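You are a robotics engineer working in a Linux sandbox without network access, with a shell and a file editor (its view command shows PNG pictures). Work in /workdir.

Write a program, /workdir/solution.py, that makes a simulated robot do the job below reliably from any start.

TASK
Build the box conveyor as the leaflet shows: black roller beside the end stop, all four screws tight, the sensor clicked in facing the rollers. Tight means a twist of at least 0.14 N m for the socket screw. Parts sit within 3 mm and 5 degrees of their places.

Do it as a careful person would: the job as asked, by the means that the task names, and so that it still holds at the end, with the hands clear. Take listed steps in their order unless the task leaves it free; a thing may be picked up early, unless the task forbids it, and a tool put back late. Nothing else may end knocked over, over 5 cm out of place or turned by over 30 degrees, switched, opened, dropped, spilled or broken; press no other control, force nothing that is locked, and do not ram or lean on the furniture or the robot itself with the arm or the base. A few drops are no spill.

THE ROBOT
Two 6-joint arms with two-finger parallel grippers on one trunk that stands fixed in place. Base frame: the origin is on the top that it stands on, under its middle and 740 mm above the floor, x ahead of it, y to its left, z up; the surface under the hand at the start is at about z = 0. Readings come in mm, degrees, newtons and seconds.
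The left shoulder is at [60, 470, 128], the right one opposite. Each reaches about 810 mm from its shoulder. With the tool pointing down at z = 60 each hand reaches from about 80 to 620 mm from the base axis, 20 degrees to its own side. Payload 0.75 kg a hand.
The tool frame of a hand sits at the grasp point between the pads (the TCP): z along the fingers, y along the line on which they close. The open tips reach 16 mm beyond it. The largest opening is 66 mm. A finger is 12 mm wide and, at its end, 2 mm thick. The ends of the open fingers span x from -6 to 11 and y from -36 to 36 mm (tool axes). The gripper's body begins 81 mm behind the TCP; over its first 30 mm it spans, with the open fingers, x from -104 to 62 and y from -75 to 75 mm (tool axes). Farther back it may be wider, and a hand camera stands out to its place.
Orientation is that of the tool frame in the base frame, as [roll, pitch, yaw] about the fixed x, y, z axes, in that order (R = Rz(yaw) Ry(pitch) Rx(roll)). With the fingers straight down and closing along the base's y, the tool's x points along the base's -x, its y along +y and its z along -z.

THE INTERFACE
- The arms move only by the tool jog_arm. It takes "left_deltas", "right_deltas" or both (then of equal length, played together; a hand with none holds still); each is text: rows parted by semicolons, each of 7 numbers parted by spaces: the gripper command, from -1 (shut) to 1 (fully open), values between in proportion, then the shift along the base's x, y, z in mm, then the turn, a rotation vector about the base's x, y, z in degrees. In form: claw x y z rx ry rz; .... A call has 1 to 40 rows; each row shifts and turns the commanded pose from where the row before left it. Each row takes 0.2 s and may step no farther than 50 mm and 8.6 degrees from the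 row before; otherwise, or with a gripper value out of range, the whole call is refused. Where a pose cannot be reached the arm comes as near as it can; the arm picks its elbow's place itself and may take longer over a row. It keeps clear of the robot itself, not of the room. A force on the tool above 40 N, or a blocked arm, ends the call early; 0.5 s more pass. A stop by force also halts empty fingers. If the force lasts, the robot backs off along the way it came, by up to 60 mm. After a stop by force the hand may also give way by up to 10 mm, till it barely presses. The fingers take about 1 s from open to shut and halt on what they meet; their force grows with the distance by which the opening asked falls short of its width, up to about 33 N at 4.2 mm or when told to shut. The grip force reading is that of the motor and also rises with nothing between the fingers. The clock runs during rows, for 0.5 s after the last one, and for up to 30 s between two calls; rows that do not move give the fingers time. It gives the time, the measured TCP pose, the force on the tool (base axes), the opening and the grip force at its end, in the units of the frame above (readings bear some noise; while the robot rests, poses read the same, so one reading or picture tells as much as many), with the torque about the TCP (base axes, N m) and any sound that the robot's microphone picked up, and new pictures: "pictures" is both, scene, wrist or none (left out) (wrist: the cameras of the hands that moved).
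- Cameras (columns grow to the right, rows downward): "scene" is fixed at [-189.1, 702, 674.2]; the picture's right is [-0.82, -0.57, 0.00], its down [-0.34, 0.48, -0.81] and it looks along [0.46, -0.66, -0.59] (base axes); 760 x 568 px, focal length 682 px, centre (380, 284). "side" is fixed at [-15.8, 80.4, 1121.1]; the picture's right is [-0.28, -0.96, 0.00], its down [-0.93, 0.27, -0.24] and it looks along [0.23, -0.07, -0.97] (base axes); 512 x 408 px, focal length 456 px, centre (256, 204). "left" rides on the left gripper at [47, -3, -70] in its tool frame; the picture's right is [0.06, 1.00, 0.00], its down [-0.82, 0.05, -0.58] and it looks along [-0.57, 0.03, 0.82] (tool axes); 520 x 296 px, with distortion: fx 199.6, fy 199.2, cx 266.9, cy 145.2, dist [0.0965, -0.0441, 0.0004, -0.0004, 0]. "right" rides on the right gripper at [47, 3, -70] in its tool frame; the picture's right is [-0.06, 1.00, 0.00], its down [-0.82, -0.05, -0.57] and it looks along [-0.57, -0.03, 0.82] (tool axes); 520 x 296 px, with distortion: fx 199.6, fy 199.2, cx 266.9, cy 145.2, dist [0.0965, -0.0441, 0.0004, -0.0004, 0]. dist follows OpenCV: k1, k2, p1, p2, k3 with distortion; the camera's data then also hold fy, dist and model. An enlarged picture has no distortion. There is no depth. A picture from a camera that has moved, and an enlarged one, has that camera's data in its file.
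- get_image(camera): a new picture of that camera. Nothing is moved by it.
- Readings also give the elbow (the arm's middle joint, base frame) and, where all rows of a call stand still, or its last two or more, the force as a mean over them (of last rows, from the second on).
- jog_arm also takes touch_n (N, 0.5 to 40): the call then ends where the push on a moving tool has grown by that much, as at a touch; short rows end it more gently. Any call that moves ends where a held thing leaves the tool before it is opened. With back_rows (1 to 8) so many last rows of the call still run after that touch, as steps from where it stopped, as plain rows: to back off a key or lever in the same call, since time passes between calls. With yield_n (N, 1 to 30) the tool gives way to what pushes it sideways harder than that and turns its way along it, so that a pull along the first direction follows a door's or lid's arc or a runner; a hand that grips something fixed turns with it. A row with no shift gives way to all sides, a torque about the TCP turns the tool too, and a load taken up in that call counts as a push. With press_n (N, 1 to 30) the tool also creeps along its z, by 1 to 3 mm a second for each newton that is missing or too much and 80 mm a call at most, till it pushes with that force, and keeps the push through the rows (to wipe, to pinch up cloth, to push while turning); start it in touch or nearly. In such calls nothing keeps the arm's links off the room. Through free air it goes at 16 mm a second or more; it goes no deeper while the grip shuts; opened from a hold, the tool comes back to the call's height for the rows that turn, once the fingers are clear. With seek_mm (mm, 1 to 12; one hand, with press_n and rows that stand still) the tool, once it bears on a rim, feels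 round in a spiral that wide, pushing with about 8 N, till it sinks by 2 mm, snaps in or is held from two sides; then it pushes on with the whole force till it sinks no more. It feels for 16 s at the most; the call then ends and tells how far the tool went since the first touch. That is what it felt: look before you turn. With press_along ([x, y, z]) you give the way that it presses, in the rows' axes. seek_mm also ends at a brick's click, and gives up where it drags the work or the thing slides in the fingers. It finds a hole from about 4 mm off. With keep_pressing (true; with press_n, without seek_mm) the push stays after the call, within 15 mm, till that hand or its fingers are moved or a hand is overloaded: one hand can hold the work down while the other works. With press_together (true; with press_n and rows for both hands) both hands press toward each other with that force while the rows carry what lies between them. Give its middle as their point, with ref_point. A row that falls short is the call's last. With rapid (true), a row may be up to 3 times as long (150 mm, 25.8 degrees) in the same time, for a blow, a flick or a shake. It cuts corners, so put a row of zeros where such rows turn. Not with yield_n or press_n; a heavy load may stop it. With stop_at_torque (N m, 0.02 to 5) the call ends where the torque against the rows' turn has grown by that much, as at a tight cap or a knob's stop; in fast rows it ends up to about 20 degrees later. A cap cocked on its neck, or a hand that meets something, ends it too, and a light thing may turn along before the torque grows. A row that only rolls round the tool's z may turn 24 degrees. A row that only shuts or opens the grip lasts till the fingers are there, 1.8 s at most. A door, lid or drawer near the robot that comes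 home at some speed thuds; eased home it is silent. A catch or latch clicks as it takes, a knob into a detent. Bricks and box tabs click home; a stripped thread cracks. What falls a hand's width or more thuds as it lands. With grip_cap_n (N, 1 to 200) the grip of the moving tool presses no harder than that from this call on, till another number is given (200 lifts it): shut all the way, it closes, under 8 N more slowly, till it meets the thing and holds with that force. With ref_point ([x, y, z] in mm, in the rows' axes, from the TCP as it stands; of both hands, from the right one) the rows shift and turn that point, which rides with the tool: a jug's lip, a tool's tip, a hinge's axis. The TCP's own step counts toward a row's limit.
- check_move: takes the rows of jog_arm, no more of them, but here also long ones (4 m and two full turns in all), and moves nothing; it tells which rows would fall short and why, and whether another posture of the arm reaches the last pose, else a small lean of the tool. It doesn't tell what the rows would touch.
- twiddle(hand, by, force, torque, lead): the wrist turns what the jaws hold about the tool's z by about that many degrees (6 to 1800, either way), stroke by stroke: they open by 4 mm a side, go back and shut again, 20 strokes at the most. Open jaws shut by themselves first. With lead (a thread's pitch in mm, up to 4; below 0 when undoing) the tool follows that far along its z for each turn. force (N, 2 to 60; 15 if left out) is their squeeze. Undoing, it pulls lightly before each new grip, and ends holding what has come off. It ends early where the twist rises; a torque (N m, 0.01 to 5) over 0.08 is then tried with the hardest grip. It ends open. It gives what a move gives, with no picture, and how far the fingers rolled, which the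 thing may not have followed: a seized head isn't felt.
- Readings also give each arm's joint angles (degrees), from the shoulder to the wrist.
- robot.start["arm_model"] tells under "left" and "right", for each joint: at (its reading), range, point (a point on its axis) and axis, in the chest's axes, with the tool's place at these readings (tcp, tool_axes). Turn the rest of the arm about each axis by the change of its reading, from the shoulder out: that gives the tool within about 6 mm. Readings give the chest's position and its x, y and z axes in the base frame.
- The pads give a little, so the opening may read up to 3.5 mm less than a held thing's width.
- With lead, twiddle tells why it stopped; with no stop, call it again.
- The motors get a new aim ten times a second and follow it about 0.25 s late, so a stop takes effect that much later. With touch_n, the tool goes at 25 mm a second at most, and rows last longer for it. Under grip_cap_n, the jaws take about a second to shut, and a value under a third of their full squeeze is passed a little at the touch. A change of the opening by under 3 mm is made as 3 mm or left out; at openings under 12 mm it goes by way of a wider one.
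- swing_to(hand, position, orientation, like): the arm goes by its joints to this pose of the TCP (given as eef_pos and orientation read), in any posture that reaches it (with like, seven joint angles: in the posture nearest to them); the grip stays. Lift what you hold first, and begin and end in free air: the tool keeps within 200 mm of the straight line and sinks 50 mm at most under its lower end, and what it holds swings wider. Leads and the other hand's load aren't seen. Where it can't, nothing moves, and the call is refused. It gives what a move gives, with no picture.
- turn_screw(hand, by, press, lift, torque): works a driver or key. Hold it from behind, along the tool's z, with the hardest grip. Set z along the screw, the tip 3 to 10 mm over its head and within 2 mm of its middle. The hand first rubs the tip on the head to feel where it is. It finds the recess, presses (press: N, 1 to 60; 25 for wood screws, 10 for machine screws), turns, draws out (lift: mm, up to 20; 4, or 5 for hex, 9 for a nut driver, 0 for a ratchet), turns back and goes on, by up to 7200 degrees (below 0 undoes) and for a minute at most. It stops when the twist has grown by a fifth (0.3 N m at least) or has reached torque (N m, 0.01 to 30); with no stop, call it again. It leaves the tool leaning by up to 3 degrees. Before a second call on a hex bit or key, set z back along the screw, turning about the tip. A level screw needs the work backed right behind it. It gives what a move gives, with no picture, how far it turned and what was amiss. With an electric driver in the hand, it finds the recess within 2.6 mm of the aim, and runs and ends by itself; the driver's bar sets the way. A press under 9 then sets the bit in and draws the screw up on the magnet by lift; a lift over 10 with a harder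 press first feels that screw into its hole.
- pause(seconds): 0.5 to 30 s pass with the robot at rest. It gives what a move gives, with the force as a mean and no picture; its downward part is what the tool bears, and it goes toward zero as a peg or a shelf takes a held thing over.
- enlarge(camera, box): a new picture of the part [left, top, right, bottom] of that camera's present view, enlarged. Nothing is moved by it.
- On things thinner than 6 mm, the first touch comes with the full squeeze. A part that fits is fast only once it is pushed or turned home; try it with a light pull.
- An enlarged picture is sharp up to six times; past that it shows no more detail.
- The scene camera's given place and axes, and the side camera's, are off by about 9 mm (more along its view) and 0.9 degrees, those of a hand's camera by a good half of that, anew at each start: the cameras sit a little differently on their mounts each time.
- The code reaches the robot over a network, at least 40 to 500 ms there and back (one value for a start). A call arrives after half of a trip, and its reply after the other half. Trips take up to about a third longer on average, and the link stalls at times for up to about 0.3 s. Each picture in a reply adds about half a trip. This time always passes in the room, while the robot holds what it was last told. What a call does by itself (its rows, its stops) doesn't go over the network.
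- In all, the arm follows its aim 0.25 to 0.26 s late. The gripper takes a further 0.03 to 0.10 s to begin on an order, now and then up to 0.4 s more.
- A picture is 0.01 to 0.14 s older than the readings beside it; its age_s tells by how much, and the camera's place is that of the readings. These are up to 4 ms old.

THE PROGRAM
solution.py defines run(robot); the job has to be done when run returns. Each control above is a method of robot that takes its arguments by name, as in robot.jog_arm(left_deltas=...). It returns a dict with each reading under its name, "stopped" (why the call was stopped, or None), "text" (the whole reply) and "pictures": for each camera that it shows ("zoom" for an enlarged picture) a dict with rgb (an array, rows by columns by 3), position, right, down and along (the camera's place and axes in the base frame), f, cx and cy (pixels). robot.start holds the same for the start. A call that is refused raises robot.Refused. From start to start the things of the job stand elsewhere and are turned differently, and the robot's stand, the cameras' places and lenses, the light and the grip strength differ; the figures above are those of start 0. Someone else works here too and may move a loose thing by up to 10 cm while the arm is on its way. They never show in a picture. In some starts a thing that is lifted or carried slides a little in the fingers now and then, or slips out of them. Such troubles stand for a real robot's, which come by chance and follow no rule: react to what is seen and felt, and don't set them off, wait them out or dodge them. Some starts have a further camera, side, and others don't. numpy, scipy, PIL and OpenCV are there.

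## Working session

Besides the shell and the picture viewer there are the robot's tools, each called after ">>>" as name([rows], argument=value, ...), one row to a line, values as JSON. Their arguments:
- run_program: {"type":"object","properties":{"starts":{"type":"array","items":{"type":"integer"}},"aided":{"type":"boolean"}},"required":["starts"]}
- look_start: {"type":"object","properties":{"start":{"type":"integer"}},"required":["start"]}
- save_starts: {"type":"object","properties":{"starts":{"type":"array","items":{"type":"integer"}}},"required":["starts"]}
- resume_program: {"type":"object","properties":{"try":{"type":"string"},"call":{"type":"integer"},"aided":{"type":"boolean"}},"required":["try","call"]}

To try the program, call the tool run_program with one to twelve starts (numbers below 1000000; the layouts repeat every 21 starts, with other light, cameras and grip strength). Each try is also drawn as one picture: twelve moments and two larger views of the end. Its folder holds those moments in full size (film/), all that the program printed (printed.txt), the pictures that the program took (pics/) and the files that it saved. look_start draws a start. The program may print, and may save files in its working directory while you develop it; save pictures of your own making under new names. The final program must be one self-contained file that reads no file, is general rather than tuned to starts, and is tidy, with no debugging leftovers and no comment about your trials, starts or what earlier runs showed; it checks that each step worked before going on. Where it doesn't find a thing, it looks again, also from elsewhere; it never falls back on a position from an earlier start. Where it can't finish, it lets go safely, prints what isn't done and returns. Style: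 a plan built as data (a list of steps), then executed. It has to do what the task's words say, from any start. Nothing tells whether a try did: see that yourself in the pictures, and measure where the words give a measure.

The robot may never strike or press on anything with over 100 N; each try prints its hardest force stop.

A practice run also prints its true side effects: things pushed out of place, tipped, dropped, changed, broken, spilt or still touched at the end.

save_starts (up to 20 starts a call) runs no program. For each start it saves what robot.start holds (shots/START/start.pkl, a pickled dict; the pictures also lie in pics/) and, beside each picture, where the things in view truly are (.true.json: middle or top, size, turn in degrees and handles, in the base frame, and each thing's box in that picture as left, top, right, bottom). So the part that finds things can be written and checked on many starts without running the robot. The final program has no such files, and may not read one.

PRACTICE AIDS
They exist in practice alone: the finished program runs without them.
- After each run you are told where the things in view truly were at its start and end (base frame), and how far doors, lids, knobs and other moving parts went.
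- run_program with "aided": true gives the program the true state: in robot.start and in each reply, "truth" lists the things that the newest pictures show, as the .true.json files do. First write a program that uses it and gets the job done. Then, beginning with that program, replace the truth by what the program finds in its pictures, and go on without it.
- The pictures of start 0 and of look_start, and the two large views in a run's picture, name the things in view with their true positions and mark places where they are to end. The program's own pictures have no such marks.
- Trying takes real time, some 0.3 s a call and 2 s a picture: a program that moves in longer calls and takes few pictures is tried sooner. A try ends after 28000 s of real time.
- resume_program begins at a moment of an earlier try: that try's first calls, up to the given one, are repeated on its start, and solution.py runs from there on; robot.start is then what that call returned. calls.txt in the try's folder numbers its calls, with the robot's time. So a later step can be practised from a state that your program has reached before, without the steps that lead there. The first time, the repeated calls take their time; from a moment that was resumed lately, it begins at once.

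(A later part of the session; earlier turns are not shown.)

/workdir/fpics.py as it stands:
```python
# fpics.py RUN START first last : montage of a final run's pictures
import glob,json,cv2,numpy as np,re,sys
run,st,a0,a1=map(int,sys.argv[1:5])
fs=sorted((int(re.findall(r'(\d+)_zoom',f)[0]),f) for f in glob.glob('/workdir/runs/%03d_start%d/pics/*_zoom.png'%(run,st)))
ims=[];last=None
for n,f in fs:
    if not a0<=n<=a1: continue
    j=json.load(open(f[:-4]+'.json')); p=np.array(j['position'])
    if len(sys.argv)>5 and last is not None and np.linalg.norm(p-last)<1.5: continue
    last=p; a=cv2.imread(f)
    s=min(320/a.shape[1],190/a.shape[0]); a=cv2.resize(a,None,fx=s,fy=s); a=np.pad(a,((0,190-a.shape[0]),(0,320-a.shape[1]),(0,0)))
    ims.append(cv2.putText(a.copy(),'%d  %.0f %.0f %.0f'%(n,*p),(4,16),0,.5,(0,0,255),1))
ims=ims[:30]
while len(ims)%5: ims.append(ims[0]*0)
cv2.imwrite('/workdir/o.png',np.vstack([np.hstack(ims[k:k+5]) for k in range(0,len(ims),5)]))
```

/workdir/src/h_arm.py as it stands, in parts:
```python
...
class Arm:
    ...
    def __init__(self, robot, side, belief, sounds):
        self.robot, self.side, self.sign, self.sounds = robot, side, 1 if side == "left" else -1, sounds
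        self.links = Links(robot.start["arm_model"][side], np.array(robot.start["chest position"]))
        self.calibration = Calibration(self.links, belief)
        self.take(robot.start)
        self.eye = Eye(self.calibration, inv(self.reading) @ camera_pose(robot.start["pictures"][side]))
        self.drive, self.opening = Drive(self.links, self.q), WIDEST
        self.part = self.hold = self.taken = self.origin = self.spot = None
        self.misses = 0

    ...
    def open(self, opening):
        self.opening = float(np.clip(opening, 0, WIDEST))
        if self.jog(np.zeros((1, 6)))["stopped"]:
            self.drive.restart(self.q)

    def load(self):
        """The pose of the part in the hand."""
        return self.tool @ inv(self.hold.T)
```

View /workdir/runs/054_start153/film.png

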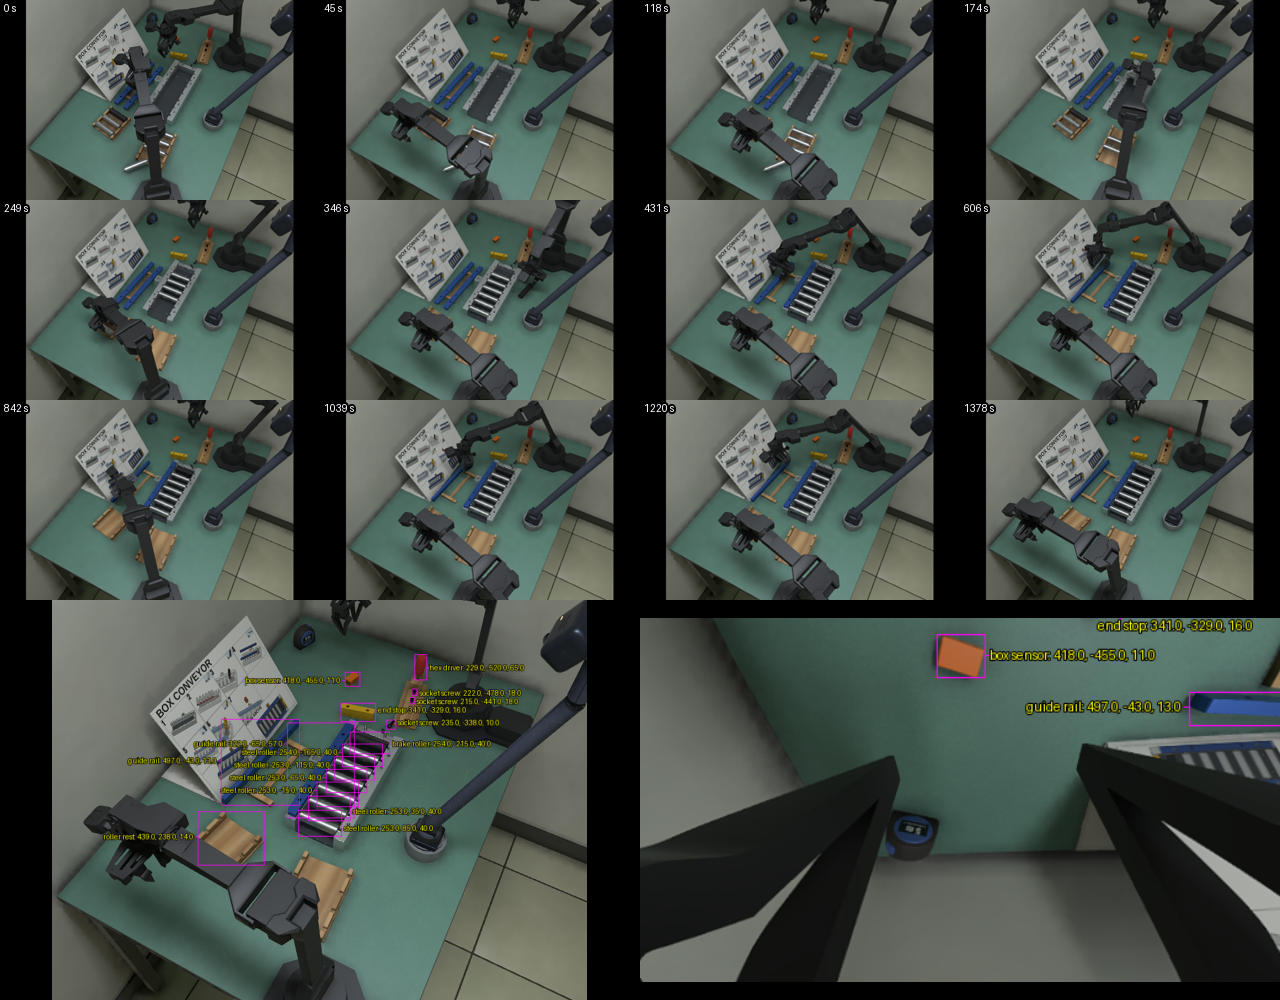

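```bash
cd /workdir && cat src/i_world.py
```

```text
# ---------------------------------------------------------------- the things on the table

SEATED_COVER = spread(0.7, 0.7, 0.7, 0.5, 0.5, 0.5)
TRUNK_RIM = 56.0
FLOORS = (0, 16, 55)  # the table, the top of the holder, and the top of the frame


def sighted(view, points, blockers):
    """Which of the points a view shows."""
    ahead = (points - view.T[:3, 3]) @ view.T[:3, 2] > 20
    return ahead & view.shows(view.project(points), 1) & ~hidden(view.T[:3, 3], points, blockers)


def refine(kind, views, guess, cover, blockers, start=None):
    """Fits a kind of thing by all its edges, from a start or else from the guess and from where its colour is."""
    distance, sway = np.linalg.norm(guess[:3, 3] - views[0].T[:3, 3]), np.sqrt(cover[0, 0])
    blur = min(np.sqrt(np.trace(cover[:3, :3])) + np.sqrt(np.trace(cover[3:, 3:])) * RAD * kind.length / 3, kind.radius) / distance

    def rough(layer, f):
        return Fit(kind.shape, views, guess, cover, blockers, layer, [w for w in (20, 12, 7, 4, 2.5) if w < 1.5 * blur * f]).T

    def best(starts):
        fits = [Fit(kind.shape, views, guess, cover, blockers, "plain", (2.5, 1.5, 1.0), T) for T in starts]
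        return max(fits, key=lambda f: f.score - 0.5 * f.surprise)

    starts, sharpest = [guess if start is None else start], max(view.f for view in views)
    if start is None and blur * views[0].f > 2:
        starts.append(rough(kind.layer, views[0].f))
    if start is None and sharpest > 1.2 * views[0].f and kind.length < 60:
        starts += [rough("plain", sharpest), rough("dark" if kind is SCREW else kind.layer, sharpest)]
    fit = best(starts)
    if kind in (RAIL, *ROLLERS):
        fit = best([fit.T @ shift(x) for x in (0, 4, -4, 8, -8, 12, -12) if abs(x) < 3 * sway])
    fit.fill = 1.0
    if kind.layer not in ("plain", "wood"):
        points, covers = apply(fit.T, kind.spine), blockers + kind.shape.placed(fit.T)[1:] * (kind is SENSOR)
        values = np.hstack([v.sample(kind.layer, v.project(points)[None])[0][sighted(v, points, covers)] for v in views])
        fit.fill = values.mean() if len(values) else 0.0
    coloured = fit.fill > 0.4 or (kind is SCREW and fit.share > 0.76 and fit.count > 50)
    fit.good = fit.share > (0.47 if kind in ROLLERS else 0.6) and fit.support > 12 and coloured
    return fit


def likeliest(kind, views, T, blockers):
    """The best fit among the lookalikes of a pose; that pose is preferred a little. A sensor that lies on its lens
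    shows which end that is only by its slope, and only to a slanting view."""
    fits = [refine(kind, views, guess, kind.cover, blockers) for guess in kind.lookalikes(T)]
    telling = (kind is SENSOR) * ramp(np.linalg.norm(unit(T[:3, 3] - views[0].T[:3, 3])[:2]), 0.25, 0.4)
    slopes = [np.linalg.norm(gap_to(f.T, kind.flat(f.T))[3:]) * (kind.lowest(f.T) < 6) for f in fits]
    merits = [f.score + f.count * (0.07 * (f is fits[0]) - 0.3 * telling * ramp(slope, 4, 12)) for f, slope in zip(fits, slopes)]
    return fits[np.argmax(merits)]


def tumbled(kind, views, T, blockers):
    """The best pose for a small thing that may have turned any way at about this place."""
    cover = spread(6, 6, 6, 15, 15, 15)
    starts = [pose(T[:3, 3], axes) for axes in Rotation.random(100, 0).as_matrix()]
    rough = sorted((Fit(kind.shape, views[:1], start, cover, blockers, kind.layer, (7, 4, 2.5)) for start in starts), key=lambda f: -f.score)
    return max((refine(kind, views, f.T, cover, blockers) for f in rough[:10]), key=lambda f: f.score).T


def facing(T, eye):
    """How squarely a sensor at this pose turns its lens towards the eye, as a cosine."""
    return -unit(apply(inv(T), eye) - LENS)[1]


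def shows_lens(view, T):
    """Whether a view shows something other than the orange housing where the lens of a sensor at this pose belongs."""
    points = apply(T, LENS + 3 * np.array([X, -X, Z, -Z]))
    in_sight = facing(T, view.T[:3, 3]) > 0.27 and sighted(view, points, []).all()
    return in_sight and view.sample("orange", view.project(points)[None]).mean() < 0.3


def cradled(rest, place, T):
    """The pose in the notches of a rest at that place for a roller near T, or None if it does not lie there."""
    there = inv(place) @ T
    if abs(there[0, 3]) < rest.length / 2 - 8 and abs(there[1, 3]) < 20 and abs(there[1, 0]) > 0.98:
        return shift(*apply(place, there[0, 3] * X)[:2], 22) @ turn(z=heading(T[:3, 0]))
    return None


class Thing:
    size = 6

    def __init__(self, kind, T):
        self.kind, self.T, self.sighted, self.misses, self.confirmed = kind, T, T, 0, False

    def adjust(self, step):
        self.T = self.T @ twist(step)

    def solids(self):
        return self.kind.bulk.placed(self.T)


class World:
    """Where the frame and the things are; every sighting also improves the calibration of the arm."""

    def __init__(self, belief, arms):
        self.belief, self.things, self.seated, self.refuted = belief, [], [], []
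        self.frame = self.top = self.bare = None
        posts = Shape().cylinder(TRUNK_RIM, 0, 45, 12).cylinder(42, 0, 110, 12).cylinder(24, 0, 1000, 12)
        for arm in arms:
            base = shift(*arm.links.shoulder[:2])
            posts.cylinder(112, 0, 16, 12, T=base).cylinder(80, 0, 62, 12, T=base).cylinder(58, 0, 170, 12, T=base)
        self.room = posts.solids

    def solids(self, but=()):
        return self.room + [s for thing in self.things if thing not in but for s in thing.solids()]

    def blockers(self, but=()):
        """The solids that may hide something."""
        return self.room + [s for thing in self.things if thing not in but for s in thing.kind.shape.placed(thing.T)]

    def add(self, kind, T):
        self.things.append(Thing(kind, T))
        self.put(self.things[-1], T)
        return self.things[-1]

    def put(self, thing, T):
        """Starts anew on a thing's pose; its height follows from what bears it, where that is plain."""
        kind, cover = thing.kind, thing.kind.cover
        if kind in ROLLERS:
            T = T @ turn(x=-np.degrees(np.arctan2(T[2, 1], T[2, 2])))
        if kind in PARTS:
            borne = self.borne(thing, T)
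            if borne is None:
                T = raised(T, max(-kind.lowest(T), 0))
            else:
                T, axes = borne, adjoint(pose(axes=borne[:3, :3].T))
                cover = axes @ spread(5, 5, 0.5, 0.7, 0.7, 6) @ axes.T
        thing.T = T
        self.belief.add(thing, cover)

    def borne(self, thing, T):
        """The pose near T of a part that lies flat on the table, or of a roller in the notches of its rest."""
        kind, flat = thing.kind, thing.kind.flat(T)
        points = apply(flat, kind.spine)
        for rest in self.of(*ROLLER_RESTS) if kind in ROLLERS else ():
            if cradled(rest.kind, rest.T, T) is not None:
                return cradled(rest.kind, rest.T, T)
        under = np.vstack([points * (1, 1, 0) + z * Z for z in (2, 5)])
        near = np.abs(points - apply(T, kind.spine)).max() < (11 if kind in ROLLERS else 5.5)
        return flat if near and clearances(under[None], 0.0, self.solids([thing])).min() > 2 else None

    def remove(self, thing):
        self.belief.drop(thing)
        self.things.remove(thing)

    def observe(self, views, thing, start=None, blockers=()):
        """Fits a thing in views that were taken at one pose; a good fit is taken in."""
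        view, calibration = views[0], views[0].eye.calibration
        calibration.travel(view.reading)
        for each in views:
            each.eye.correct(each)
        H = np.zeros((6, len(self.belief.cover)))
        H[:, self.belief.slots(thing)] = np.eye(6)
        H[:, self.belief.slots(calibration)] = -adjoint(inv(thing.T) @ view.tool) @ calibration.model(view.reading)[1]
        cover = 2 * H @ self.belief.cover @ H.T
        fit = refine(thing.kind, views, thing.T, cover, self.blockers([thing]) + list(blockers), start)
        if fit.good:
            self.belief.learn(H, fit.information, (fit.information + np.linalg.inv(cover)) @ untwist(inv(thing.T) @ fit.T))
            for each in views:
                each.eye.correct(each)
        return fit

    def find_frame(self, views):
        """Finds the frame in the first views of a hand that is not yet calibrated."""
        outline = Kind("outline", Shape().box((-178, 200), (-82, 82), (0, 1)), "grey", [], np.ones(6))
        T = Chart(views, "grey", WALL_TOP, 4, box=(60, 560, -450, 450)).matches(outline, np.eye(4), -1, 1)[0][1]
        sway, chance = np.array([18, 10, 10, 2.5, 2.5, 2]), np.random.default_rng(0)
        starts = [T @ turn(z=180 * k) @ twist(chance.normal(size=6) * sway * (k > 1)) for k in range(24)]
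        frame = frame_kind()
        fits = [Fit(frame.shape, views, start, spread(*1.5 * sway), widths=(12, 7, 4, 2.5)) for start in starts]
        T = max(fits, key=lambda f: f.support - 0.6 * f.count).T
        fit = Fit(frame.shape, views[:1], T, spread(9, 9, 9, 2, 2, 2), widths=(7, 4, 2.5, 1.5))
        if fit.share < 0.65 or fit.support < 80:
            return False
        self.frame = self.frame or self.add(frame, shift(*T[:2, 3]) @ turn(z=heading(T[:3, 0])))
        return self.observe(views[:1], self.frame, fit.T).good

    def find_room(self, views):
        """Finds the table top, the wall along its right edge, and the leaflet: the largest pale patch behind the frame."""
        self.bare = Chart(views, "table", 0, 4)
        top = self.bare.largest_patch()
        self.top = cv2.convexHull(top[top[:, 0] < 610, :2].astype(np.float32))[:, 0]
        edge = max(top[np.abs(top[:, 0] - x) < 60, 1].min() for x in (320, 440)) - 5
        self.room += Shape().box((-400, 900), (edge - 100, edge), (0, 1000)).solids
        x = self.frame.T[0, 3]
        patch = Chart(views, "grey", 0, 4, self.solids(), (x + 100, x + 360, -350, 350)).largest_patch()
        foot = patch[patch[:, 0] < patch[:, 0].min() + 60]
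        T = shift(foot[:, 0].min() + 5, (foot[:, 1].min() + foot[:, 1].max()) / 2) @ turn(z=-90)
        self.room += LEAFLET.bulk.placed(Fit(LEAFLET.shape, views, T, LEAFLET.cover, self.solids(), widths=(12, 7, 4, 2)).T)

    def of(self, *kinds):
        return [thing for thing in self.things if thing.kind in kinds]

    def missing(self, kind):
        return kind.count - len(self.of(kind)) - sum(step.kind is kind for step in self.seated)

    def leads(self, views, kind, floors):
        """Where the colours suggest a thing of this kind, lying at one of these heights."""
        for floor, rest in [(floor, rest) for floor in floors for rest in kind.rests[:1 if floor else 2]]:
            level, rest = floor + 0.7 * kind.bulk.placed(rest)[0][1][:, 2].max() + 1, raised(rest, floor)
            if kind in ROLLER_RESTS:
                chart = Chart(views, kind.layer, level + 6, 4, self.room + self.frame.solids())
                chart.values = closed(chart.values, 5)
                chart.confine(self.top, [s for thing in self.things if thing.kind.layer == "wood" for s in thing.solids()])
            else:
                chart = Chart(views, kind.layer, level, 2 if kind.length < 60 else 4, self.solids())
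            yield from chart.confine(self.top, self.room).matches(kind, rest, 0.2, self.missing(kind) + (12 if kind is SCREW else 3))

    def can_rest(self, kind, T, but=()):
        """Whether a thing can be at this pose: not in the table, not in the air, and a screw on its tip only in its holder."""
        if kind is SCREW and T[2, 2] > 0.7:
            return T[2, 3] < 30 and all((np.abs(apply(inv(holder.T), T[:3, 3])[:2]) < (98, 12)).all() for holder in self.of(HOLDER))
        borne = kind.lowest(T) < 18 or clearances(apply(T, kind.spine)[None], kind.radius, self.solids(but)).min() < 5
        return kind.lowest(T) > -8 and borne

    def lies_loose(self, thing):
        """Whether a thing may be swept aside: a small one on the table or on the floor of the frame, or a rail on its edge."""
        if thing.kind is RAIL:
            return abs(thing.T[2, 1]) > 0.7
        return thing.kind.length < 110 and thing.kind.lowest(thing.T) < 10 and not (thing.kind is SCREW and thing.T[2, 2] > 0.7)

    def search(self, views, kind, least=0.66, floors=FLOORS[:1]):
        """Adds the things of a kind that the views show and that are not known yet."""
        fits, solids = [], self.solids()
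        for match, T in self.leads(views, kind, floors) if self.missing(kind) else ():
            near = sorted(views, key=lambda v: np.linalg.norm(v.T[:3, 3] - T[:3, 3]))
            near = [v for v in near if sighted(v, apply(raised(T, 30 * (kind.layer == "wood")), kind.spine), solids).mean() > 0.2][:5]
            for guess in kind.lookalikes(T) if near else ():
                fit = refine(kind, near, guess, kind.cover, solids)
                refuted = sum(np.linalg.norm(place - fit.T[:3, 3]) < 12 for place in self.refuted)
                if fit.good and self.can_rest(kind, fit.T) and fit.share > min(least + 0.05 * max(refuted - 1, 0), 0.8) - 0.4 * max(match - 0.5, 0):
                    load = sum(kind in ROLLER_RESTS and cradled(kind, fit.T, roller.T) is not None for roller in self.of(*ROLLERS))
                    fits.append(((fit.share - 0.45) ** 2 * fit.fill * (match + 0.3) * (1 + 2 * load), fit.T))
        for _, T in sorted(fits, key=lambda f: -f[0]):
            if self.missing(kind) and not self.taken(kind, T):
                self.add(kind, T)

    def taken(self, kind, T):
        """Whether this place is filled by a known thing, or nearly by a part of the same kind."""
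        others = [s for thing in self.things if kind.layer != "wood" or thing.kind.layer == "wood" for s in thing.solids()]
        twins = [s for step in self.seated if step.kind is kind for s in kind.bulk.placed(self.frame.T @ step.seat)]
        twins += [s for thing in self.of(kind) if kind in PARTS for s in thing.solids()]
        points = apply(T, kind.spine)[:, None]
        room = np.hstack([clearances(points, -1.0, others), clearances(points, 0.7 * kind.radius, twins)])
        return (room.min(1, initial=20) < 0).mean() > 0.6

    def find_all(self, views):
        """Finds the large things, improves the calibration on them, and then finds all things anew."""
        for kind in LARGE:
            self.search(views, kind)
        for view in views:
            self.tie(view)
        for thing in self.of(*LARGE):
            self.remove(thing)
        for kind in LARGE + LARGE + (SCREW,):
            self.search([view.eye.correct(view) for view in views], kind)
        for thing in self.of(*PARTS):
            self.put(thing, thing.sighted)

    def tie(self, view):
        """Observes every large thing with clear edges that a view shows well."""
        for thing in self.things:
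            points = apply(raised(thing.T, 10), thing.kind.spine)
            if np.linalg.norm(thing.T[:3, 3] - view.T[:3, 3]) < 400 and thing.kind not in (SCREW, STEEL_ROLLER):
                if sighted(view, points, [] if thing is self.frame else self.solids([thing])).mean() > 0.3:
                    self.observe([view], thing)

    def confirm(self, views, thing):
        """Fits a loose thing anew, allowing for a small move and for a mistaken turn; tells whether it is still there."""
        kind, level, blockers = thing.kind, adjoint(pose(axes=thing.T[:3, :3].T)), self.blockers([thing])
        self.belief.fade(thing, np.ones(6), level @ spread(2, 2, 0.2, 0.2, 0.2, 2) @ level.T)
        best = likeliest(kind, views, thing.T, blockers)
        if (best.share < 0.7 or not best.good) and kind.length < 110:
            other = likeliest(kind, views, tumbled(kind, views, thing.T, blockers), blockers)
            if other.good and other.share > max(best.share * best.good + 0.04, 0.72) and self.can_rest(kind, other.T, [thing]):
                best = other
        if best.good and np.abs(gap_to(thing.T, best.T)).max() > 8:
            self.put(thing, best.T)
        thing.confirmed = best.good and self.observe(views, thing, best.T).good
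        return thing.confirmed

    def is_home(self, views, thing, seat):
        """Whether a part fits the pictures in its seat at least as well as when it is caught on the way in."""
        kind, T, blockers = thing.kind, self.frame.T @ seat, self.blockers([thing])
        homes = [refine(kind, views, raised(T, -depth), SEATED_COVER, blockers) for depth in ((0, 2.5, 5) if kind is SCREW else (0,))]
        home, caught = max(homes, key=lambda f: f.score), [raised(T, kind.entry)]
        if kind.length > 60:
            caught += [raised(T, kind.entry / 2) @ turn(y=k * kind.entry / kind.length / RAD) for k in (1, -1)]
        rivals = [refine(kind, views, start, 2 * SEATED_COVER, blockers, start).score for start in caught]
        return home.good and home.score > max(rivals) - 0.02 * home.count and (kind is not SENSOR or shows_lens(views[-1], home.T))

    def build_in(self, thing, step):
        """From now on a part counts as a piece of the frame."""
        self.remove(thing)
        self.seated.append(step)
        self.frame.kind = frame_kind(self.seated)

    def take_out(self, step):
        """A part that was seated counts as a loose thing again."""
        self.seated.remove(step)
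        self.frame.kind = frame_kind(self.seated)
        self.add(step.kind, self.frame.T @ step.seat)
```

```bash
cd /workdir && cut -c1-170 runs/054_start153/calls.txt | awk '$2>330 && $2<520' | tr '\n' ';' ; python3 fpics.py 54 153 280 400 w
```

```text
257 330.1 s jog_arm;258 330.9 s jog_arm;259 332.0 s jog_arm;260 333.2 s jog_arm;261 334.4 s jog_arm;262 334.5 s enlarge;263 334.6 s enlarge;264 336.4 s jog_arm;265 342.0 s jog_arm;266 346.1 s jog_arm;267 346.1 s enlarge;268 346.3 s enlarge;269 347.6 s jog_arm;270 347.7 s enlarge;271 347.8 s enlarge;272 349.1 s jog_arm;273 349.9 s jog_arm;274 351.1 s jog_arm;275 352.9 s jog_arm;276 358.6 s jog_arm;277 358.7 s enlarge;278 358.8 s enlarge;279 359.0 s enlarge;280 360.2 s jog_arm;281 360.3 s enlarge;282 360.5 s enlarge;283 360.6 s enlarge;284 361.6 s jog_arm;285 362.7 s jog_arm;286 363.9 s jog_arm;287 365.3 s jog_arm;288 365.4 s enlarge;289 365.6 s enlarge;290 365.7 s enlarge;291 366.9 s jog_arm;292 368.1 s jog_arm;293 369.2 s jog_arm;294 369.3 s enlarge;295 369.4 s enlarge;296 371.2 s jog_arm;297 379.3 s jog_arm;298 379.4 s enlarge;299 379.5 s enlarge;300 380.9 s jog_arm;301 384.9 s jog_arm;302 389.6 s jog_arm;303 389.6 s enlarge;304 391.1 s jog_arm;305 391.2 s enlarge;306 392.7 s jog_arm;307 393.8 s jog_arm;308 394.9 s jog_arm;309 396.8 s jog_arm;310 399.4 s jog_arm;311 399.6 s enlarge;312 399.7 s enlarge;313 399.9 s enlarge;314 401.1 s jog_arm;315 401.1 s enlarge;316 401.3 s enlarge;317 401.5 s enlarge;318 402.8 s jog_arm;319 403.8 s jog_arm;320 404.8 s jog_arm;321 405.8 s jog_arm;322 406.8 s jog_arm;323 406.9 s enlarge;324 407.1 s enlarge;325 407.2 s enlarge;326 409.2 s jog_arm;327 410.4 s jog_arm;328 411.5 s jog_arm;329 411.6 s enlarge;330 413.1 s jog_arm;331 418.5 s jog_arm;332 422.8 s jog_arm;333 422.9 s enlarge;334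 424.4 s jog_arm;335 431.4 s jog_arm;336 431.5 s enlarge;337 433.3 s jog_arm;338 433.4 s enlarge;339 435.1 s jog_arm;340 436.1 s jog_arm;341 437.1 s jog_arm;342 438.8 s jog_arm;343 440.2 s jog_arm;344 441.8 s jog_arm;345 443.4 s jog_arm;346 444.4 s jog_arm;347 446.2 s jog_arm;348 446.3 s enlarge;349 447.9 s jog_arm;350 450.3 s jog_arm;351 450.4 s enlarge;352 451.8 s jog_arm;353 460.6 s jog_arm;354 462.6 s jog_arm;355 462.7 s enlarge;356 464.3 s jog_arm;357 473.0 s jog_arm;358 475.4 s jog_arm;359 475.5 s enlarge;360 483.9 s jog_arm;361 484.9 s jog_arm;362 486.7 s jog_arm;363 486.8 s enlarge;364 488.4 s jog_arm;365 497.1 s jog_arm;366 499.7 s jog_arm;367 499.8 s enlarge;368 501.4 s jog_arm;369 510.1 s jog_arm;370 512.9 s jog_arm;371 513.0 s enlarge;372 514.4 s jog_arm;373 515.9 s jog_arm;374 516.0 s enlarge;375 517.7 s jog_arm;376 517.8 s enlarge;377 519.5 s jog_arm;
```

View /workdir/o.png

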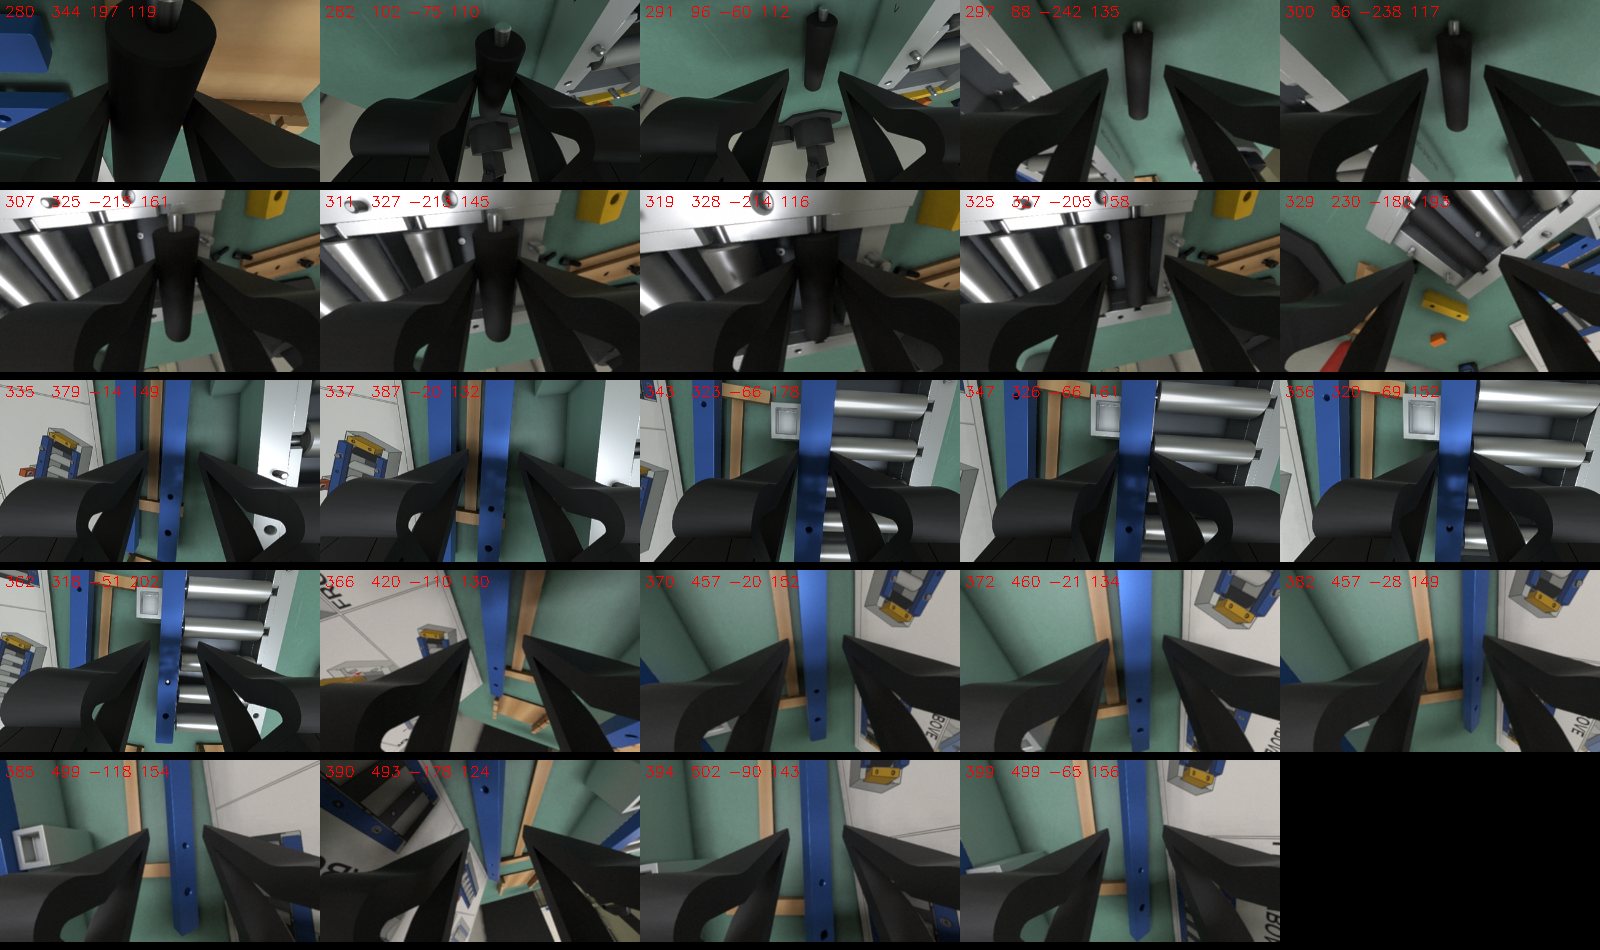

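```bash
cd /workdir && cat > v1.py <<'E'
import glob,json,cv2,numpy as np,re,sys
run,st,a0,a1=map(int,sys.argv[1:5])
fs=sorted((int(re.findall(r'(\d+)_zoom',f)[0]),f) for f in glob.glob('/workdir/runs/%03d_start%d/pics/*_zoom.png'%(run,st)))
ims=[]
for n,f in fs:
    if not a0<=n<=a1: continue
    j=json.load(open(f[:-4]+'.json')); p=np.array(j['position'])
    print(n,p,np.round(j['along'],2),np.round(j['right'],2))
    a=cv2.imread(f); s=min(530/a.shape[1],310/a.shape[0]); a=cv2.resize(a,None,fx=s,fy=s); a=np.pad(a,((0,310-a.shape[0]),(0,530-a.shape[1]),(0,0)))
    ims.append(cv2.putText(a.copy(),'%d  %.0f %.0f %.0f'%(n,*p),(4,16),0,.5,(0,0,255),1))
ims=ims[:12]
while len(ims)%3: ims.append(ims[0]*0)
cv2.imwrite('/workdir/o.png',np.vstack([np.hstack(ims[k:k+3]) for k in range(0,len(ims),3)]))
E
python3 v1.py 54 153 362 402; cat src/h_arm.py
```

```text
362 [318.  -50.9 202.2] [ 0.01  0.22 -0.98] [-1.   -0.08 -0.03]
366 [ 420.1 -110.3  130.5] [ 0.35  0.69 -0.63] [-0.93  0.23 -0.28]
370 [457.4 -20.3 152. ] [ 0.01 -0.38 -0.93] [ 0.97 -0.22  0.1 ]
372 [460.1 -20.6 134.3] [-0.   -0.38 -0.92] [ 0.97 -0.22  0.09]
382 [457.  -27.5 149.4] [-0.   -0.39 -0.92] [ 0.97 -0.22  0.09]
385 [ 499.  -118.4  154.4] [-0.18  0.03 -0.98] [ 0.96 -0.2  -0.18]
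390 [ 493.4 -178.3  124.5] [ 0.02  0.84 -0.54] [-0.94  0.2   0.28]
394 [502.4 -90.4 142.9] [-0.13  0.08 -0.99] [ 0.97 -0.18 -0.15]
399 [499.  -65.4 155.9] [-0.13 -0.17 -0.98] [ 0.97 -0.21 -0.09]
# ---------------------------------------------------------------- moving an arm

NO_MOVE = np.array([0.03, 0.04, 0.06, 0.1, 0.1, 0.12])
WIDEST, NEAR_FOOT = 66.0, 25.0
STIFFNESS = np.array([2.7, 2.7, 2.7, 0.4, 0.4, 0.4])  # N m per degree


class Trouble(Exception):
    """A move or a check went wrong; the step is to be tried anew."""


class Drive:
    """Keeps track of the commanded pose, and learns by how much a command must lead each joint against friction and sag."""

    FRICTION, UNDER_LOAD, SAG = (0.16, 0.35, 0.3, 0.15, 0.27, 0.2), (0, 0.87, 0.3, 0, 0, 0), (0, -1.45, -0.6, 0, -0.8, 0)
    NEARBY, LOST = 0.17, spread(5, 5, 8, 1.0, 1.0, 0.6)

    def __init__(self, links, q):
        self.links, self.x = links, np.r_[self.FRICTION, self.UNDER_LOAD, self.SAG, np.zeros(6)]
        self.cover = spread(*np.repeat((0.06, 0.08, 0.2, self.NEARBY, 0), 6))
        self.restart(q)

    def restart(self, q):
        """The robot has set the commanded pose by itself, somewhere near these joint angles."""
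        self.aim = self.links.chain(q + self.lead(q, np.zeros(6)))[1]
        self.cover[24:] = self.cover[:, 24:] = 0
        self.cover[24:, 24:] = self.LOST

    def terms(self, q, signs):
        levers = self.links.levers(*self.links.chain(q))[1]
        return np.hstack([np.diag(signs), np.diag(signs * np.abs(levers)), np.diag(levers), np.eye(6)])

    def lead(self, q, signs):
        return self.terms(q, signs) @ self.x

    def travel(self, degrees):
        keep = np.r_[np.ones(18), np.full(6, 0.93 * np.exp(-degrees / 40)), np.ones(6)]
        self.x *= keep[:24]
        self.cover = self.cover * np.outer(keep, keep) + np.diag(1 - keep ** 2) * self.NEARBY ** 2

    def learn(self, q, signs):
        """Takes in where the joints have come to rest after moving freely in these directions."""
        frames, tool = self.links.chain(q)
        axes = self.links.levers(frames, tool)[0]
        J = np.vstack([np.cross(axes, tool[:3, 3] - frames[:, :3, 3]).T * RAD, tool[:3, :3].T @ axes.T])
        H = np.c_[self.terms(q, signs), -np.linalg.pinv(J, 1e-3)][signs != 0]
        miss = (self.links.joints(self.aim) - q - self.lead(q, signs))[signs != 0]
        self.cover[24:, 24:] += self.LOST * (np.abs(miss[:3]).max() > 1.0)
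        gain = self.cover @ H.T @ np.linalg.inv(H @ self.cover @ H.T + np.diag(0.08 ** 2 + (miss / 4) ** 2))
        step, self.cover = gain @ miss, self.cover - gain @ H @ self.cover
        self.x, self.aim = self.x + step[:24], shift(*step[24:27]) @ self.aim @ turn(*step[27:])


class Arm:
    """One arm. Goals are true poses of the tool."""

    def __init__(self, robot, side, belief, sounds):
        self.robot, self.side, self.sign, self.sounds = robot, side, 1 if side == "left" else -1, sounds
        self.links = Links(robot.start["arm_model"][side], np.array(robot.start["chest position"]))
        self.calibration = Calibration(self.links, belief)
        self.take(robot.start)
        self.eye = Eye(self.calibration, inv(self.reading) @ camera_pose(robot.start["pictures"][side]))
        self.drive, self.opening = Drive(self.links, self.q), WIDEST
        self.part = self.hold = self.taken = self.origin = self.spot = None
        self.misses = 0

    def take(self, reply):
        axes = Rotation.from_euler("xyz", reply[self.side + "_orientation"], degrees=True).as_matrix()
        self.reading = pose(reply[self.side + "_eef_pos"], axes)
        self.q, self.gap = self.links.joints(self.reading), reply[self.side + "_finger_gap"]
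        return reply

    def listen(self, reply):
        self.sounds += re.findall("[a-z]+", str(reply.get("heard", "")))
        return reply

    @property
    def tool(self):
        return self.calibration.true(self.reading)

    def joints_for(self, goal):
        return self.links.joints(self.calibration.reading_for(goal))

    def picture(self, box=(0, 0, 520, 296)):
        return self.listen(self.robot.enlarge(camera=self.side, box=[int(v) for v in box]))["pictures"]["zoom"]

    def rows(self, steps):
        claw = 2 * self.opening / WIDEST - 1
        return {self.side + "_deltas": ";".join(" ".join(f"{v:.4f}" for v in (claw, *step)) for step in steps)}

    def jog(self, steps):
        return self.take(self.listen(self.robot.jog_arm(**self.rows(steps), pictures="none")))

    def check(self, joints):
        """Asks the robot about a path that folds the arm close to its own foot."""
        path = [q for a, b in zip([self.q] + joints, joints) for q in np.linspace(a, b, 5)[1:]]
        poses = np.array([self.drive.aim, *self.links.tools(np.array(path))])
        room = self.links.fold_room(poses[1:], self.gap)
        if room.min() < NEAR_FOOT and "fall short" in self.robot.check_move(**self.rows([gap_to(a, b) for a, b in zip(poses, poses[1:])]))["text"]:
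            self.links.refused.append(poses[1 + room.argmin()])
            raise Trouble(f"the {self.side} hand cannot get there")

    def play(self, steps, aim):
        reply, self.drive.aim = self.jog(steps), aim
        if "out of reach" in reply["text"] and self.links.fold_room(aim[None], self.gap) < NEAR_FOOT:
            self.links.refused.append(aim)
        if reply["stopped"] or "out of reach" in reply["text"]:
            self.drive.restart(self.q)
            raise Trouble(f"the {self.side} arm was stopped: {reply['stopped'] or 'out of reach'}")
        return reply

    def command(self, path, pace):
        """Plays commanded joint angles, cut into rows of at most pace mm."""
        rows = [self.links.joints(self.drive.aim)]
        for q in path:
            way = gap_to(*self.links.tools(np.array([rows[-1], q])))
            turning = max(np.linalg.norm(way[3:]), np.abs(q - rows[-1]).max())
            rows += list(np.linspace(rows[-1], q, 1 + int(np.ceil(max(np.linalg.norm(way[:3]) / pace, turning / 6.5, 1))))[1:])
        poses = [self.drive.aim]
        for T in self.links.tools(np.array(rows[1:])):
            way = gap_to(poses[-1], T)
            count = int(max(np.linalg.norm(way[:3]) / 48, np.linalg.norm(way[3:]) / 8.3)) + 1
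            poses += [moved(poses[-1], way * k / count) for k in range(1, count + 1)]
        for first in range(0, len(poses) - 1, 40):
            reply = self.play([gap_to(a, b) for a, b in zip(poses[first:], poses[first + 1:first + 41])], poses[:first + 41][-1])
        return reply

    def follow(self, joints, pace=28.0, free=True):
        """Moves the joints through waypoints; a tool that is not free pushes by what it falls short."""
        drive, before, path = self.drive, self.q, []
        drive.travel(np.abs(joints[-1] - before).max())
        lead = self.links.joints(drive.aim) - before
        for q in joints:
            signs = np.sign(q - before) * (np.abs(q - before) > NO_MOVE)
            q = np.where(signs != 0, q, before)
            low, high = drive.lead(q, -np.ones(6)), drive.lead(q, np.ones(6))
            new = np.where(signs > 0, high, np.where(signs < 0, low, np.clip(lead, low, high)))
            if np.abs(new - lead).max() > 0.5:
                path.append(before + lead + 0.8 * (new - lead))
            path.append(q + new)
            before, lead = q, new
        reply = self.command(path, pace)
        if free and signs.any():
            drive.learn(self.q, signs)
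        return reply

    def slide(self, goal, pace=14.0, free=True):
        """Moves the tool in a straight line."""
        start = self.tool
        way = gap_to(start, goal)
        count = int(np.linalg.norm(way[:3]) / pace) + 1
        return self.follow([self.joints_for(moved(start, way * k / count)) for k in range(1, count + 1)], free=free)

    def settle(self, goal, tolerance=0.6, tries=5):
        """Corrects the tool's pose till it is near enough, and tells how far off it stays."""
        for left in range(tries, -1, -1):
            miss = gap_to(self.tool, goal)
            off = max(np.linalg.norm(miss[:3]), np.linalg.norm(miss[3:]))
            if off < tolerance or not left:
                return off
            self.slide(goal)

    def relax(self):
        """Takes the command back to where the joints push neither way."""
        self.command([self.q + self.drive.lead(self.q, np.zeros(6))], 28.0)

    def push(self, q, force):
        """Leads each joint from these angles by just so much that the blocked tool pushes straight down, with about that force."""
        torques = self.links.levers(*self.links.chain(q))[1] * force / 2
        self.command([q + self.drive.lead(q, np.sign(torques) * (np.abs(torques) > 0.1)) + torques / STIFFNESS], 4.0)

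    def roll(self, degrees):
        """Turns the tool about its own axis, and tells the twist that it then exerts."""
        count = int(abs(degrees) / 20) + 1
        reply = self.play([np.r_[0, 0, 0, self.drive.aim[:3, 2] * degrees / count]] * count, self.drive.aim @ turn(z=degrees))
        return -self.reading[:3, 2] @ reply[self.side + "_wrist_torque"]

    def open(self, opening):
        self.opening = float(np.clip(opening, 0, WIDEST))
        if self.jog(np.zeros((1, 6)))["stopped"]:
            self.drive.restart(self.q)

    def load(self):
        """The pose of the part in the hand."""
        return self.tool @ inv(self.hold.T)
```

View /workdir/o.png

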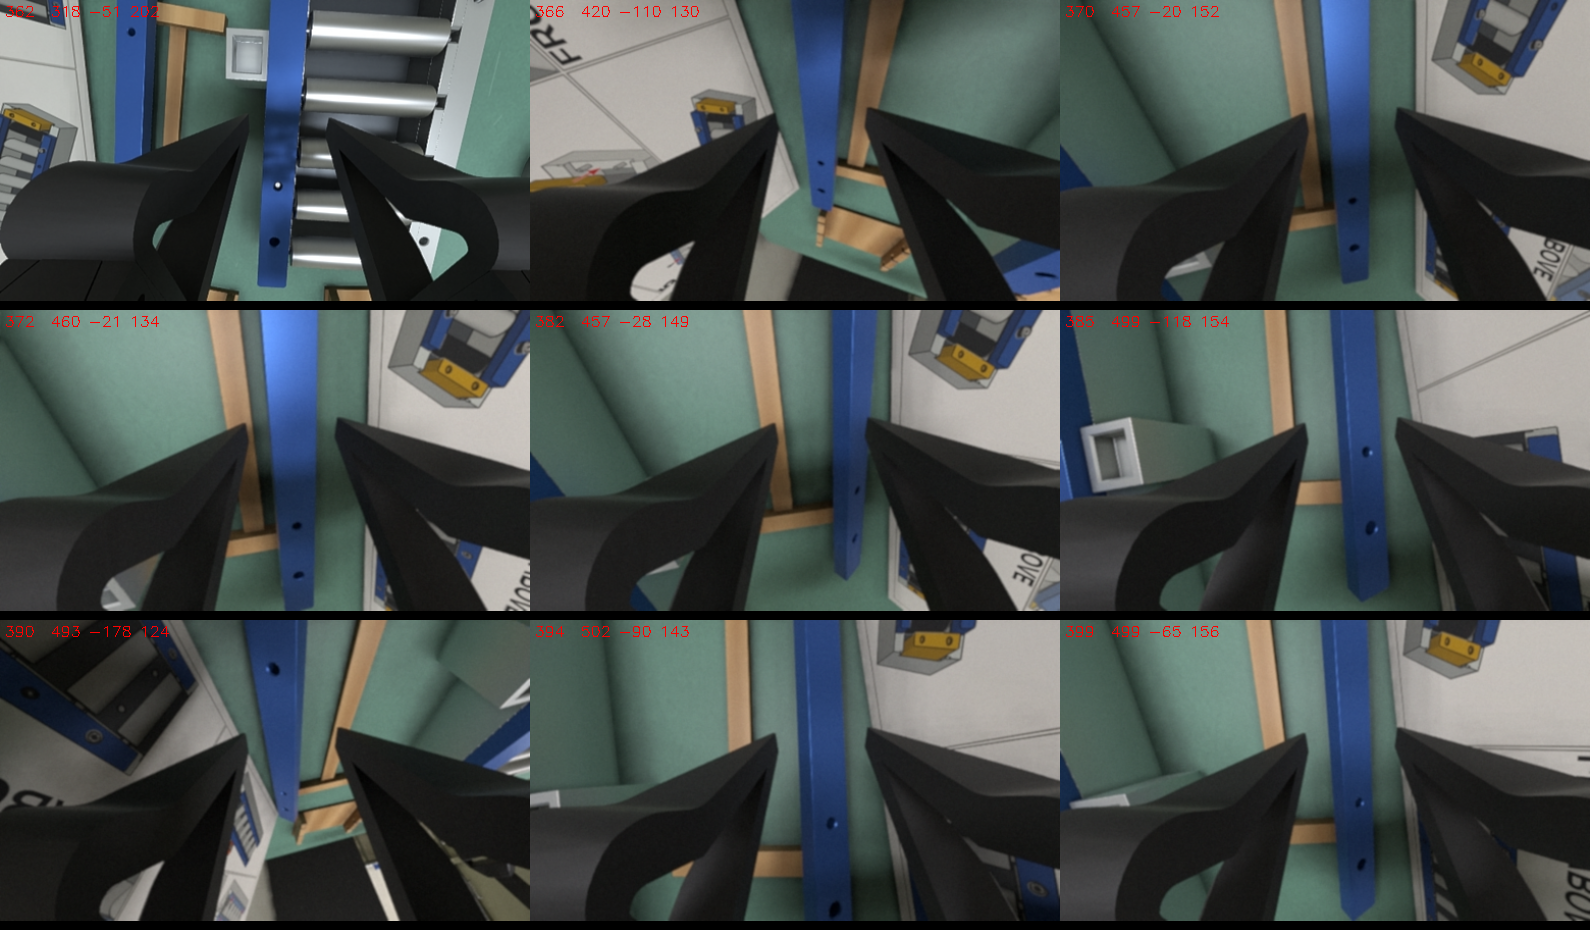

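```bash
cd /workdir && cat body.py rec.py; python3 fpics.py 54 153 400 600 w
```

```text
import io, os
RESUME = 'RESUMEPATH'
STOP = STOPAT
SKIP = [SKIPLIST]
def _ids():
    return {k: v for k, v in globals().items() if isinstance(v, Kind) or (isinstance(v, type) and v.__module__ == Kind.__module__)} | {'PLAN%d' % k: s for k, s in enumerate(PLAN)}
def save_state(job, k, name):
    ids = {id(v): n for n, v in _ids().items()}; ids[id(job.robot)] = 'robot'
    class P(pickle.Pickler):
        def persistent_id(s, o): return ids.get(id(o))
    with open(name, 'wb') as f: P(f).dump((k, job))
def load_state(name, robot):
    ids = dict(_ids(), robot=robot)
    class U(pickle.Unpickler):
        def persistent_load(s, n): return ids[n]
    return U(open(name, 'rb')).load()
CUR = {}
def spy(cls, name, after):
    f = getattr(cls, name)
    def g(self, *a, **k):
        r = f(self, *a, **k); after(self, r, *a, **k); return r
    setattr(cls, name, g)
def fmt(v, d=1): return ' '.join('%.*f' % (d, x) for x in v)
NAMES = {'black roller': 'brake roller', 'rail': 'guide rail', 'screw': 'socket screw', 'sensor': 'box sensor'}
def near(kind, T):
    c = [t['centre'] + [t['tilt']] for t in REC[0].truth if t['name'] == NAMES.get(kind.name, kind.name) and 'centre' in t]
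    return min(c, key=lambda p: np.linalg.norm(p[:3] - T[:3, 3])) if c else None
def terr(kind, T):
    p = near(kind, T)
    return fmt(T[:3, 3] - p[:3]) if p else '-'
def where(arm):
    job, step = CUR['job'], CUR['step']
    if arm.part and step.kind is arm.part:
        S = job.world.frame.T @ step.seat; L = arm.load()
        if np.linalg.norm(L[:3, 3] - S[:3, 3]) < 70:
            e = apply(inv(job.world.frame.T), apply(L, arm.part.spine[[0, -1]])); h = apply(step.seat, arm.part.spine[[0, -1]])
            d = min((e - h, e[::-1] - h), key=np.linalg.norm)
            return 'seat ' + fmt(d.mean(0)) + ' ends ' + fmt((d[1] - d[0]) / 2)
    return 'tool ' + fmt(arm.tool[:3, 3])
def seatpos():
    return fmt((CUR['job'].world.frame.T @ CUR['step'].seat)[:2, 3]) if CUR['step'].kind else ''
def instrument():
    spy(Arm, 'follow', lambda a, r, J, *x, **k: note('   move', a.side[0], where(a), 'miss', fmt(a.reading[:3, 3] - a.links.chain(J[-1])[1][:3, 3]), 'F', fmt(r[a.side + '_ft_force'], 0), r.get('heard') or ''))
    spy(Arm, 'push', lambda a, r, q, f: note('   push', f, fmt(a.reading[:3, 3]), a.sounds[-2:], near(SENSOR, a.tool)))
    spy(Arm, 'open', lambda a, r, o: note('   open', a.side[0], o, 'gap %.1f' % a.gap))
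    spy(Job, 'measure', lambda j, r, a, *f: note('  measure', r, where(a), 'hold', fmt(untwist(inv(a.hold.T))), 'err', terr(a.part, a.load()), 'S', seatpos(), 'q', fmt(a.q[1:], 0), *CUR['fits'][-2:]))
    spy(World, 'confirm', lambda w, r, v, t, *x: note('  confirm', r, t.kind.name, fmt(t.T[:3, 3]), 'err', terr(t.kind, t.T), 'fits', *CUR['fits'][-1:]))
    spy(Job, 'gauge', lambda j, r, a, k, *x: note('  gauge', float(r), 'truth', near(SCREW, j.world.frame.T @ k.seat), 'fits', *CUR['fits'][-5:]))
    spy(World, 'search', lambda w, r, v, k, *x: k in PARTS and note('  search', k.name, len(v), [fmt(t.T[:3, 3], 0) for t in w.of(k)]))
    spy(Planner, 'first_move', lambda p, m, *x, **k: m.arm and note(" plan", m.arm.side, m.thing.kind.name, fmt(m.thing.T[:3, 3]), 'cost %.0f' % m.cost, 'tilt %.0f' % np.degrees(np.arccos(-m.tool()[2, 2] * .99999)),
        'hold', fmt(untwist(inv(m.hold.T)), 0), 'open', m.hold.opening, 'spot', m.spot is not None and fmt(m.spot[:3, 3], 0)))
    spy(Planner, 'rake', lambda p, r, t: note(' rake', r[0].side, fmt(t.T[:3, 3]), 'way', fmt(r[2][:2, 3]), 'truth', near(t.kind, t.T)))
    spy(Planner, 'way_aside', lambda p, r, h, t: note(' aside', fmt(h.T[:3, 3]), r is not None and fmt(r[:2, 3])))
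    spy(Job, 'stroke', lambda j, r, a, t: note('  stroke', len(t), 'z', a.reading[2, 3], 'gap', a.gap, fmt(r, 2)))
    spy(World, 'is_home', lambda w, r, *a: note('  home', r, *CUR['fits'][-5:]))
    spy(Eye, 'tune', lambda e, r, *a: note('  tune', float(r), fmt(e.gains, 2)))
    f0 = refine; CUR['fits'] = []
    def refine2(kind, *a, **k):
        f = f0(kind, *a, **k); CUR['fits'] = CUR['fits'][-5:] + ['%s:%.2f/%d/%.1f' % (kind.name[:3], f.share, f.count, f.fill)]; return f
    globals()['refine'] = refine2
    globals()['print'] = lambda *a: note('!!', *a)
#EXTRA
def run(robot):
    robot = Rec(robot); REC.append(robot); instrument(); first = 0
    open('src.py', 'w').write(open(__file__).read())
    if RESUME:
        first, job = load_state(RESUME, robot)
    else: job = Job(robot)
    CUR['job'] = job; out = []
    for t in job.world.things: t.confirmed = getattr(t, 'confirmed', False)
    for a in job.arms: a.links.refused = getattr(a.links, 'refused', [])
    job.holder_moved = getattr(job, 'holder_moved', False)
    try:
        for k, step in enumerate(PLAN):
            if k < first or k in SKIP: continue
            if k >= STOP: break
            CUR['step'] = step; note('STEP', k, step.name); t0 = robot.t0 = robot.t
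            if k: save_state(job, k, 'state%02d_%d.pkl' % (k, robot.n))
            ok = job.do(step); out.append('%d%s' % (robot.t - t0, '' if ok else 'FAIL'))
            if not ok: break
        else: k += 1
        save_state(job, k, 'state%02d_%d_end.pkl' % (k, robot.n))
    except Exception:
        note(traceback.format_exc()); out.append('EXC')
    import builtins; builtins.print(*out)


# ---- development only
import pickle, time, traceback
def _pack(r):
    r = dict(r)
    if r.get('pictures'):
        r['pictures'] = {c: dict(p, rgb=cv2.imencode('.png', p['rgb'])[1]) for c, p in r['pictures'].items()}
    return r
class Rec:
    def __init__(s, robot):
        s._r = robot; s.start = robot.start; s.Refused = robot.Refused; s._f = open('log.pkl', 'wb'); s.n = 0; s.t = s.t0 = robot.start.get('t', 0); s.truth = []
        pickle.dump(('start', {}, _pack(robot.start)), s._f)
    def __getattr__(s, name):
        def call(**k):
            s.n += 1
            if s.t - getattr(s, 't0', 0) > 700: raise RuntimeError('step too long')
            try: r = getattr(s._r, name)(**k)
            except s.Refused as e:
                pickle.dump((name, k, {'refused': str(e)}), s._f); s._f.flush(); note('REFUSED', name, e); raise
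            pickle.dump((name, k, _pack(r)), s._f); s._f.flush(); s.t = r.get('t', s.t); s.truth = r.get('truth') or s.truth
            return r
        return call
_N = []
def note(*a):
    np.set_printoptions(precision=2, suppress=True, linewidth=200)
    if not _N: _N.append(open('notes.txt', 'w'))
    __import__('builtins').print('%d %.0fs' % (REC[0].n, REC[0].t), *['%.2f' % v if isinstance(v, float) else v for v in a], file=_N[0], flush=True)
REC = []
```

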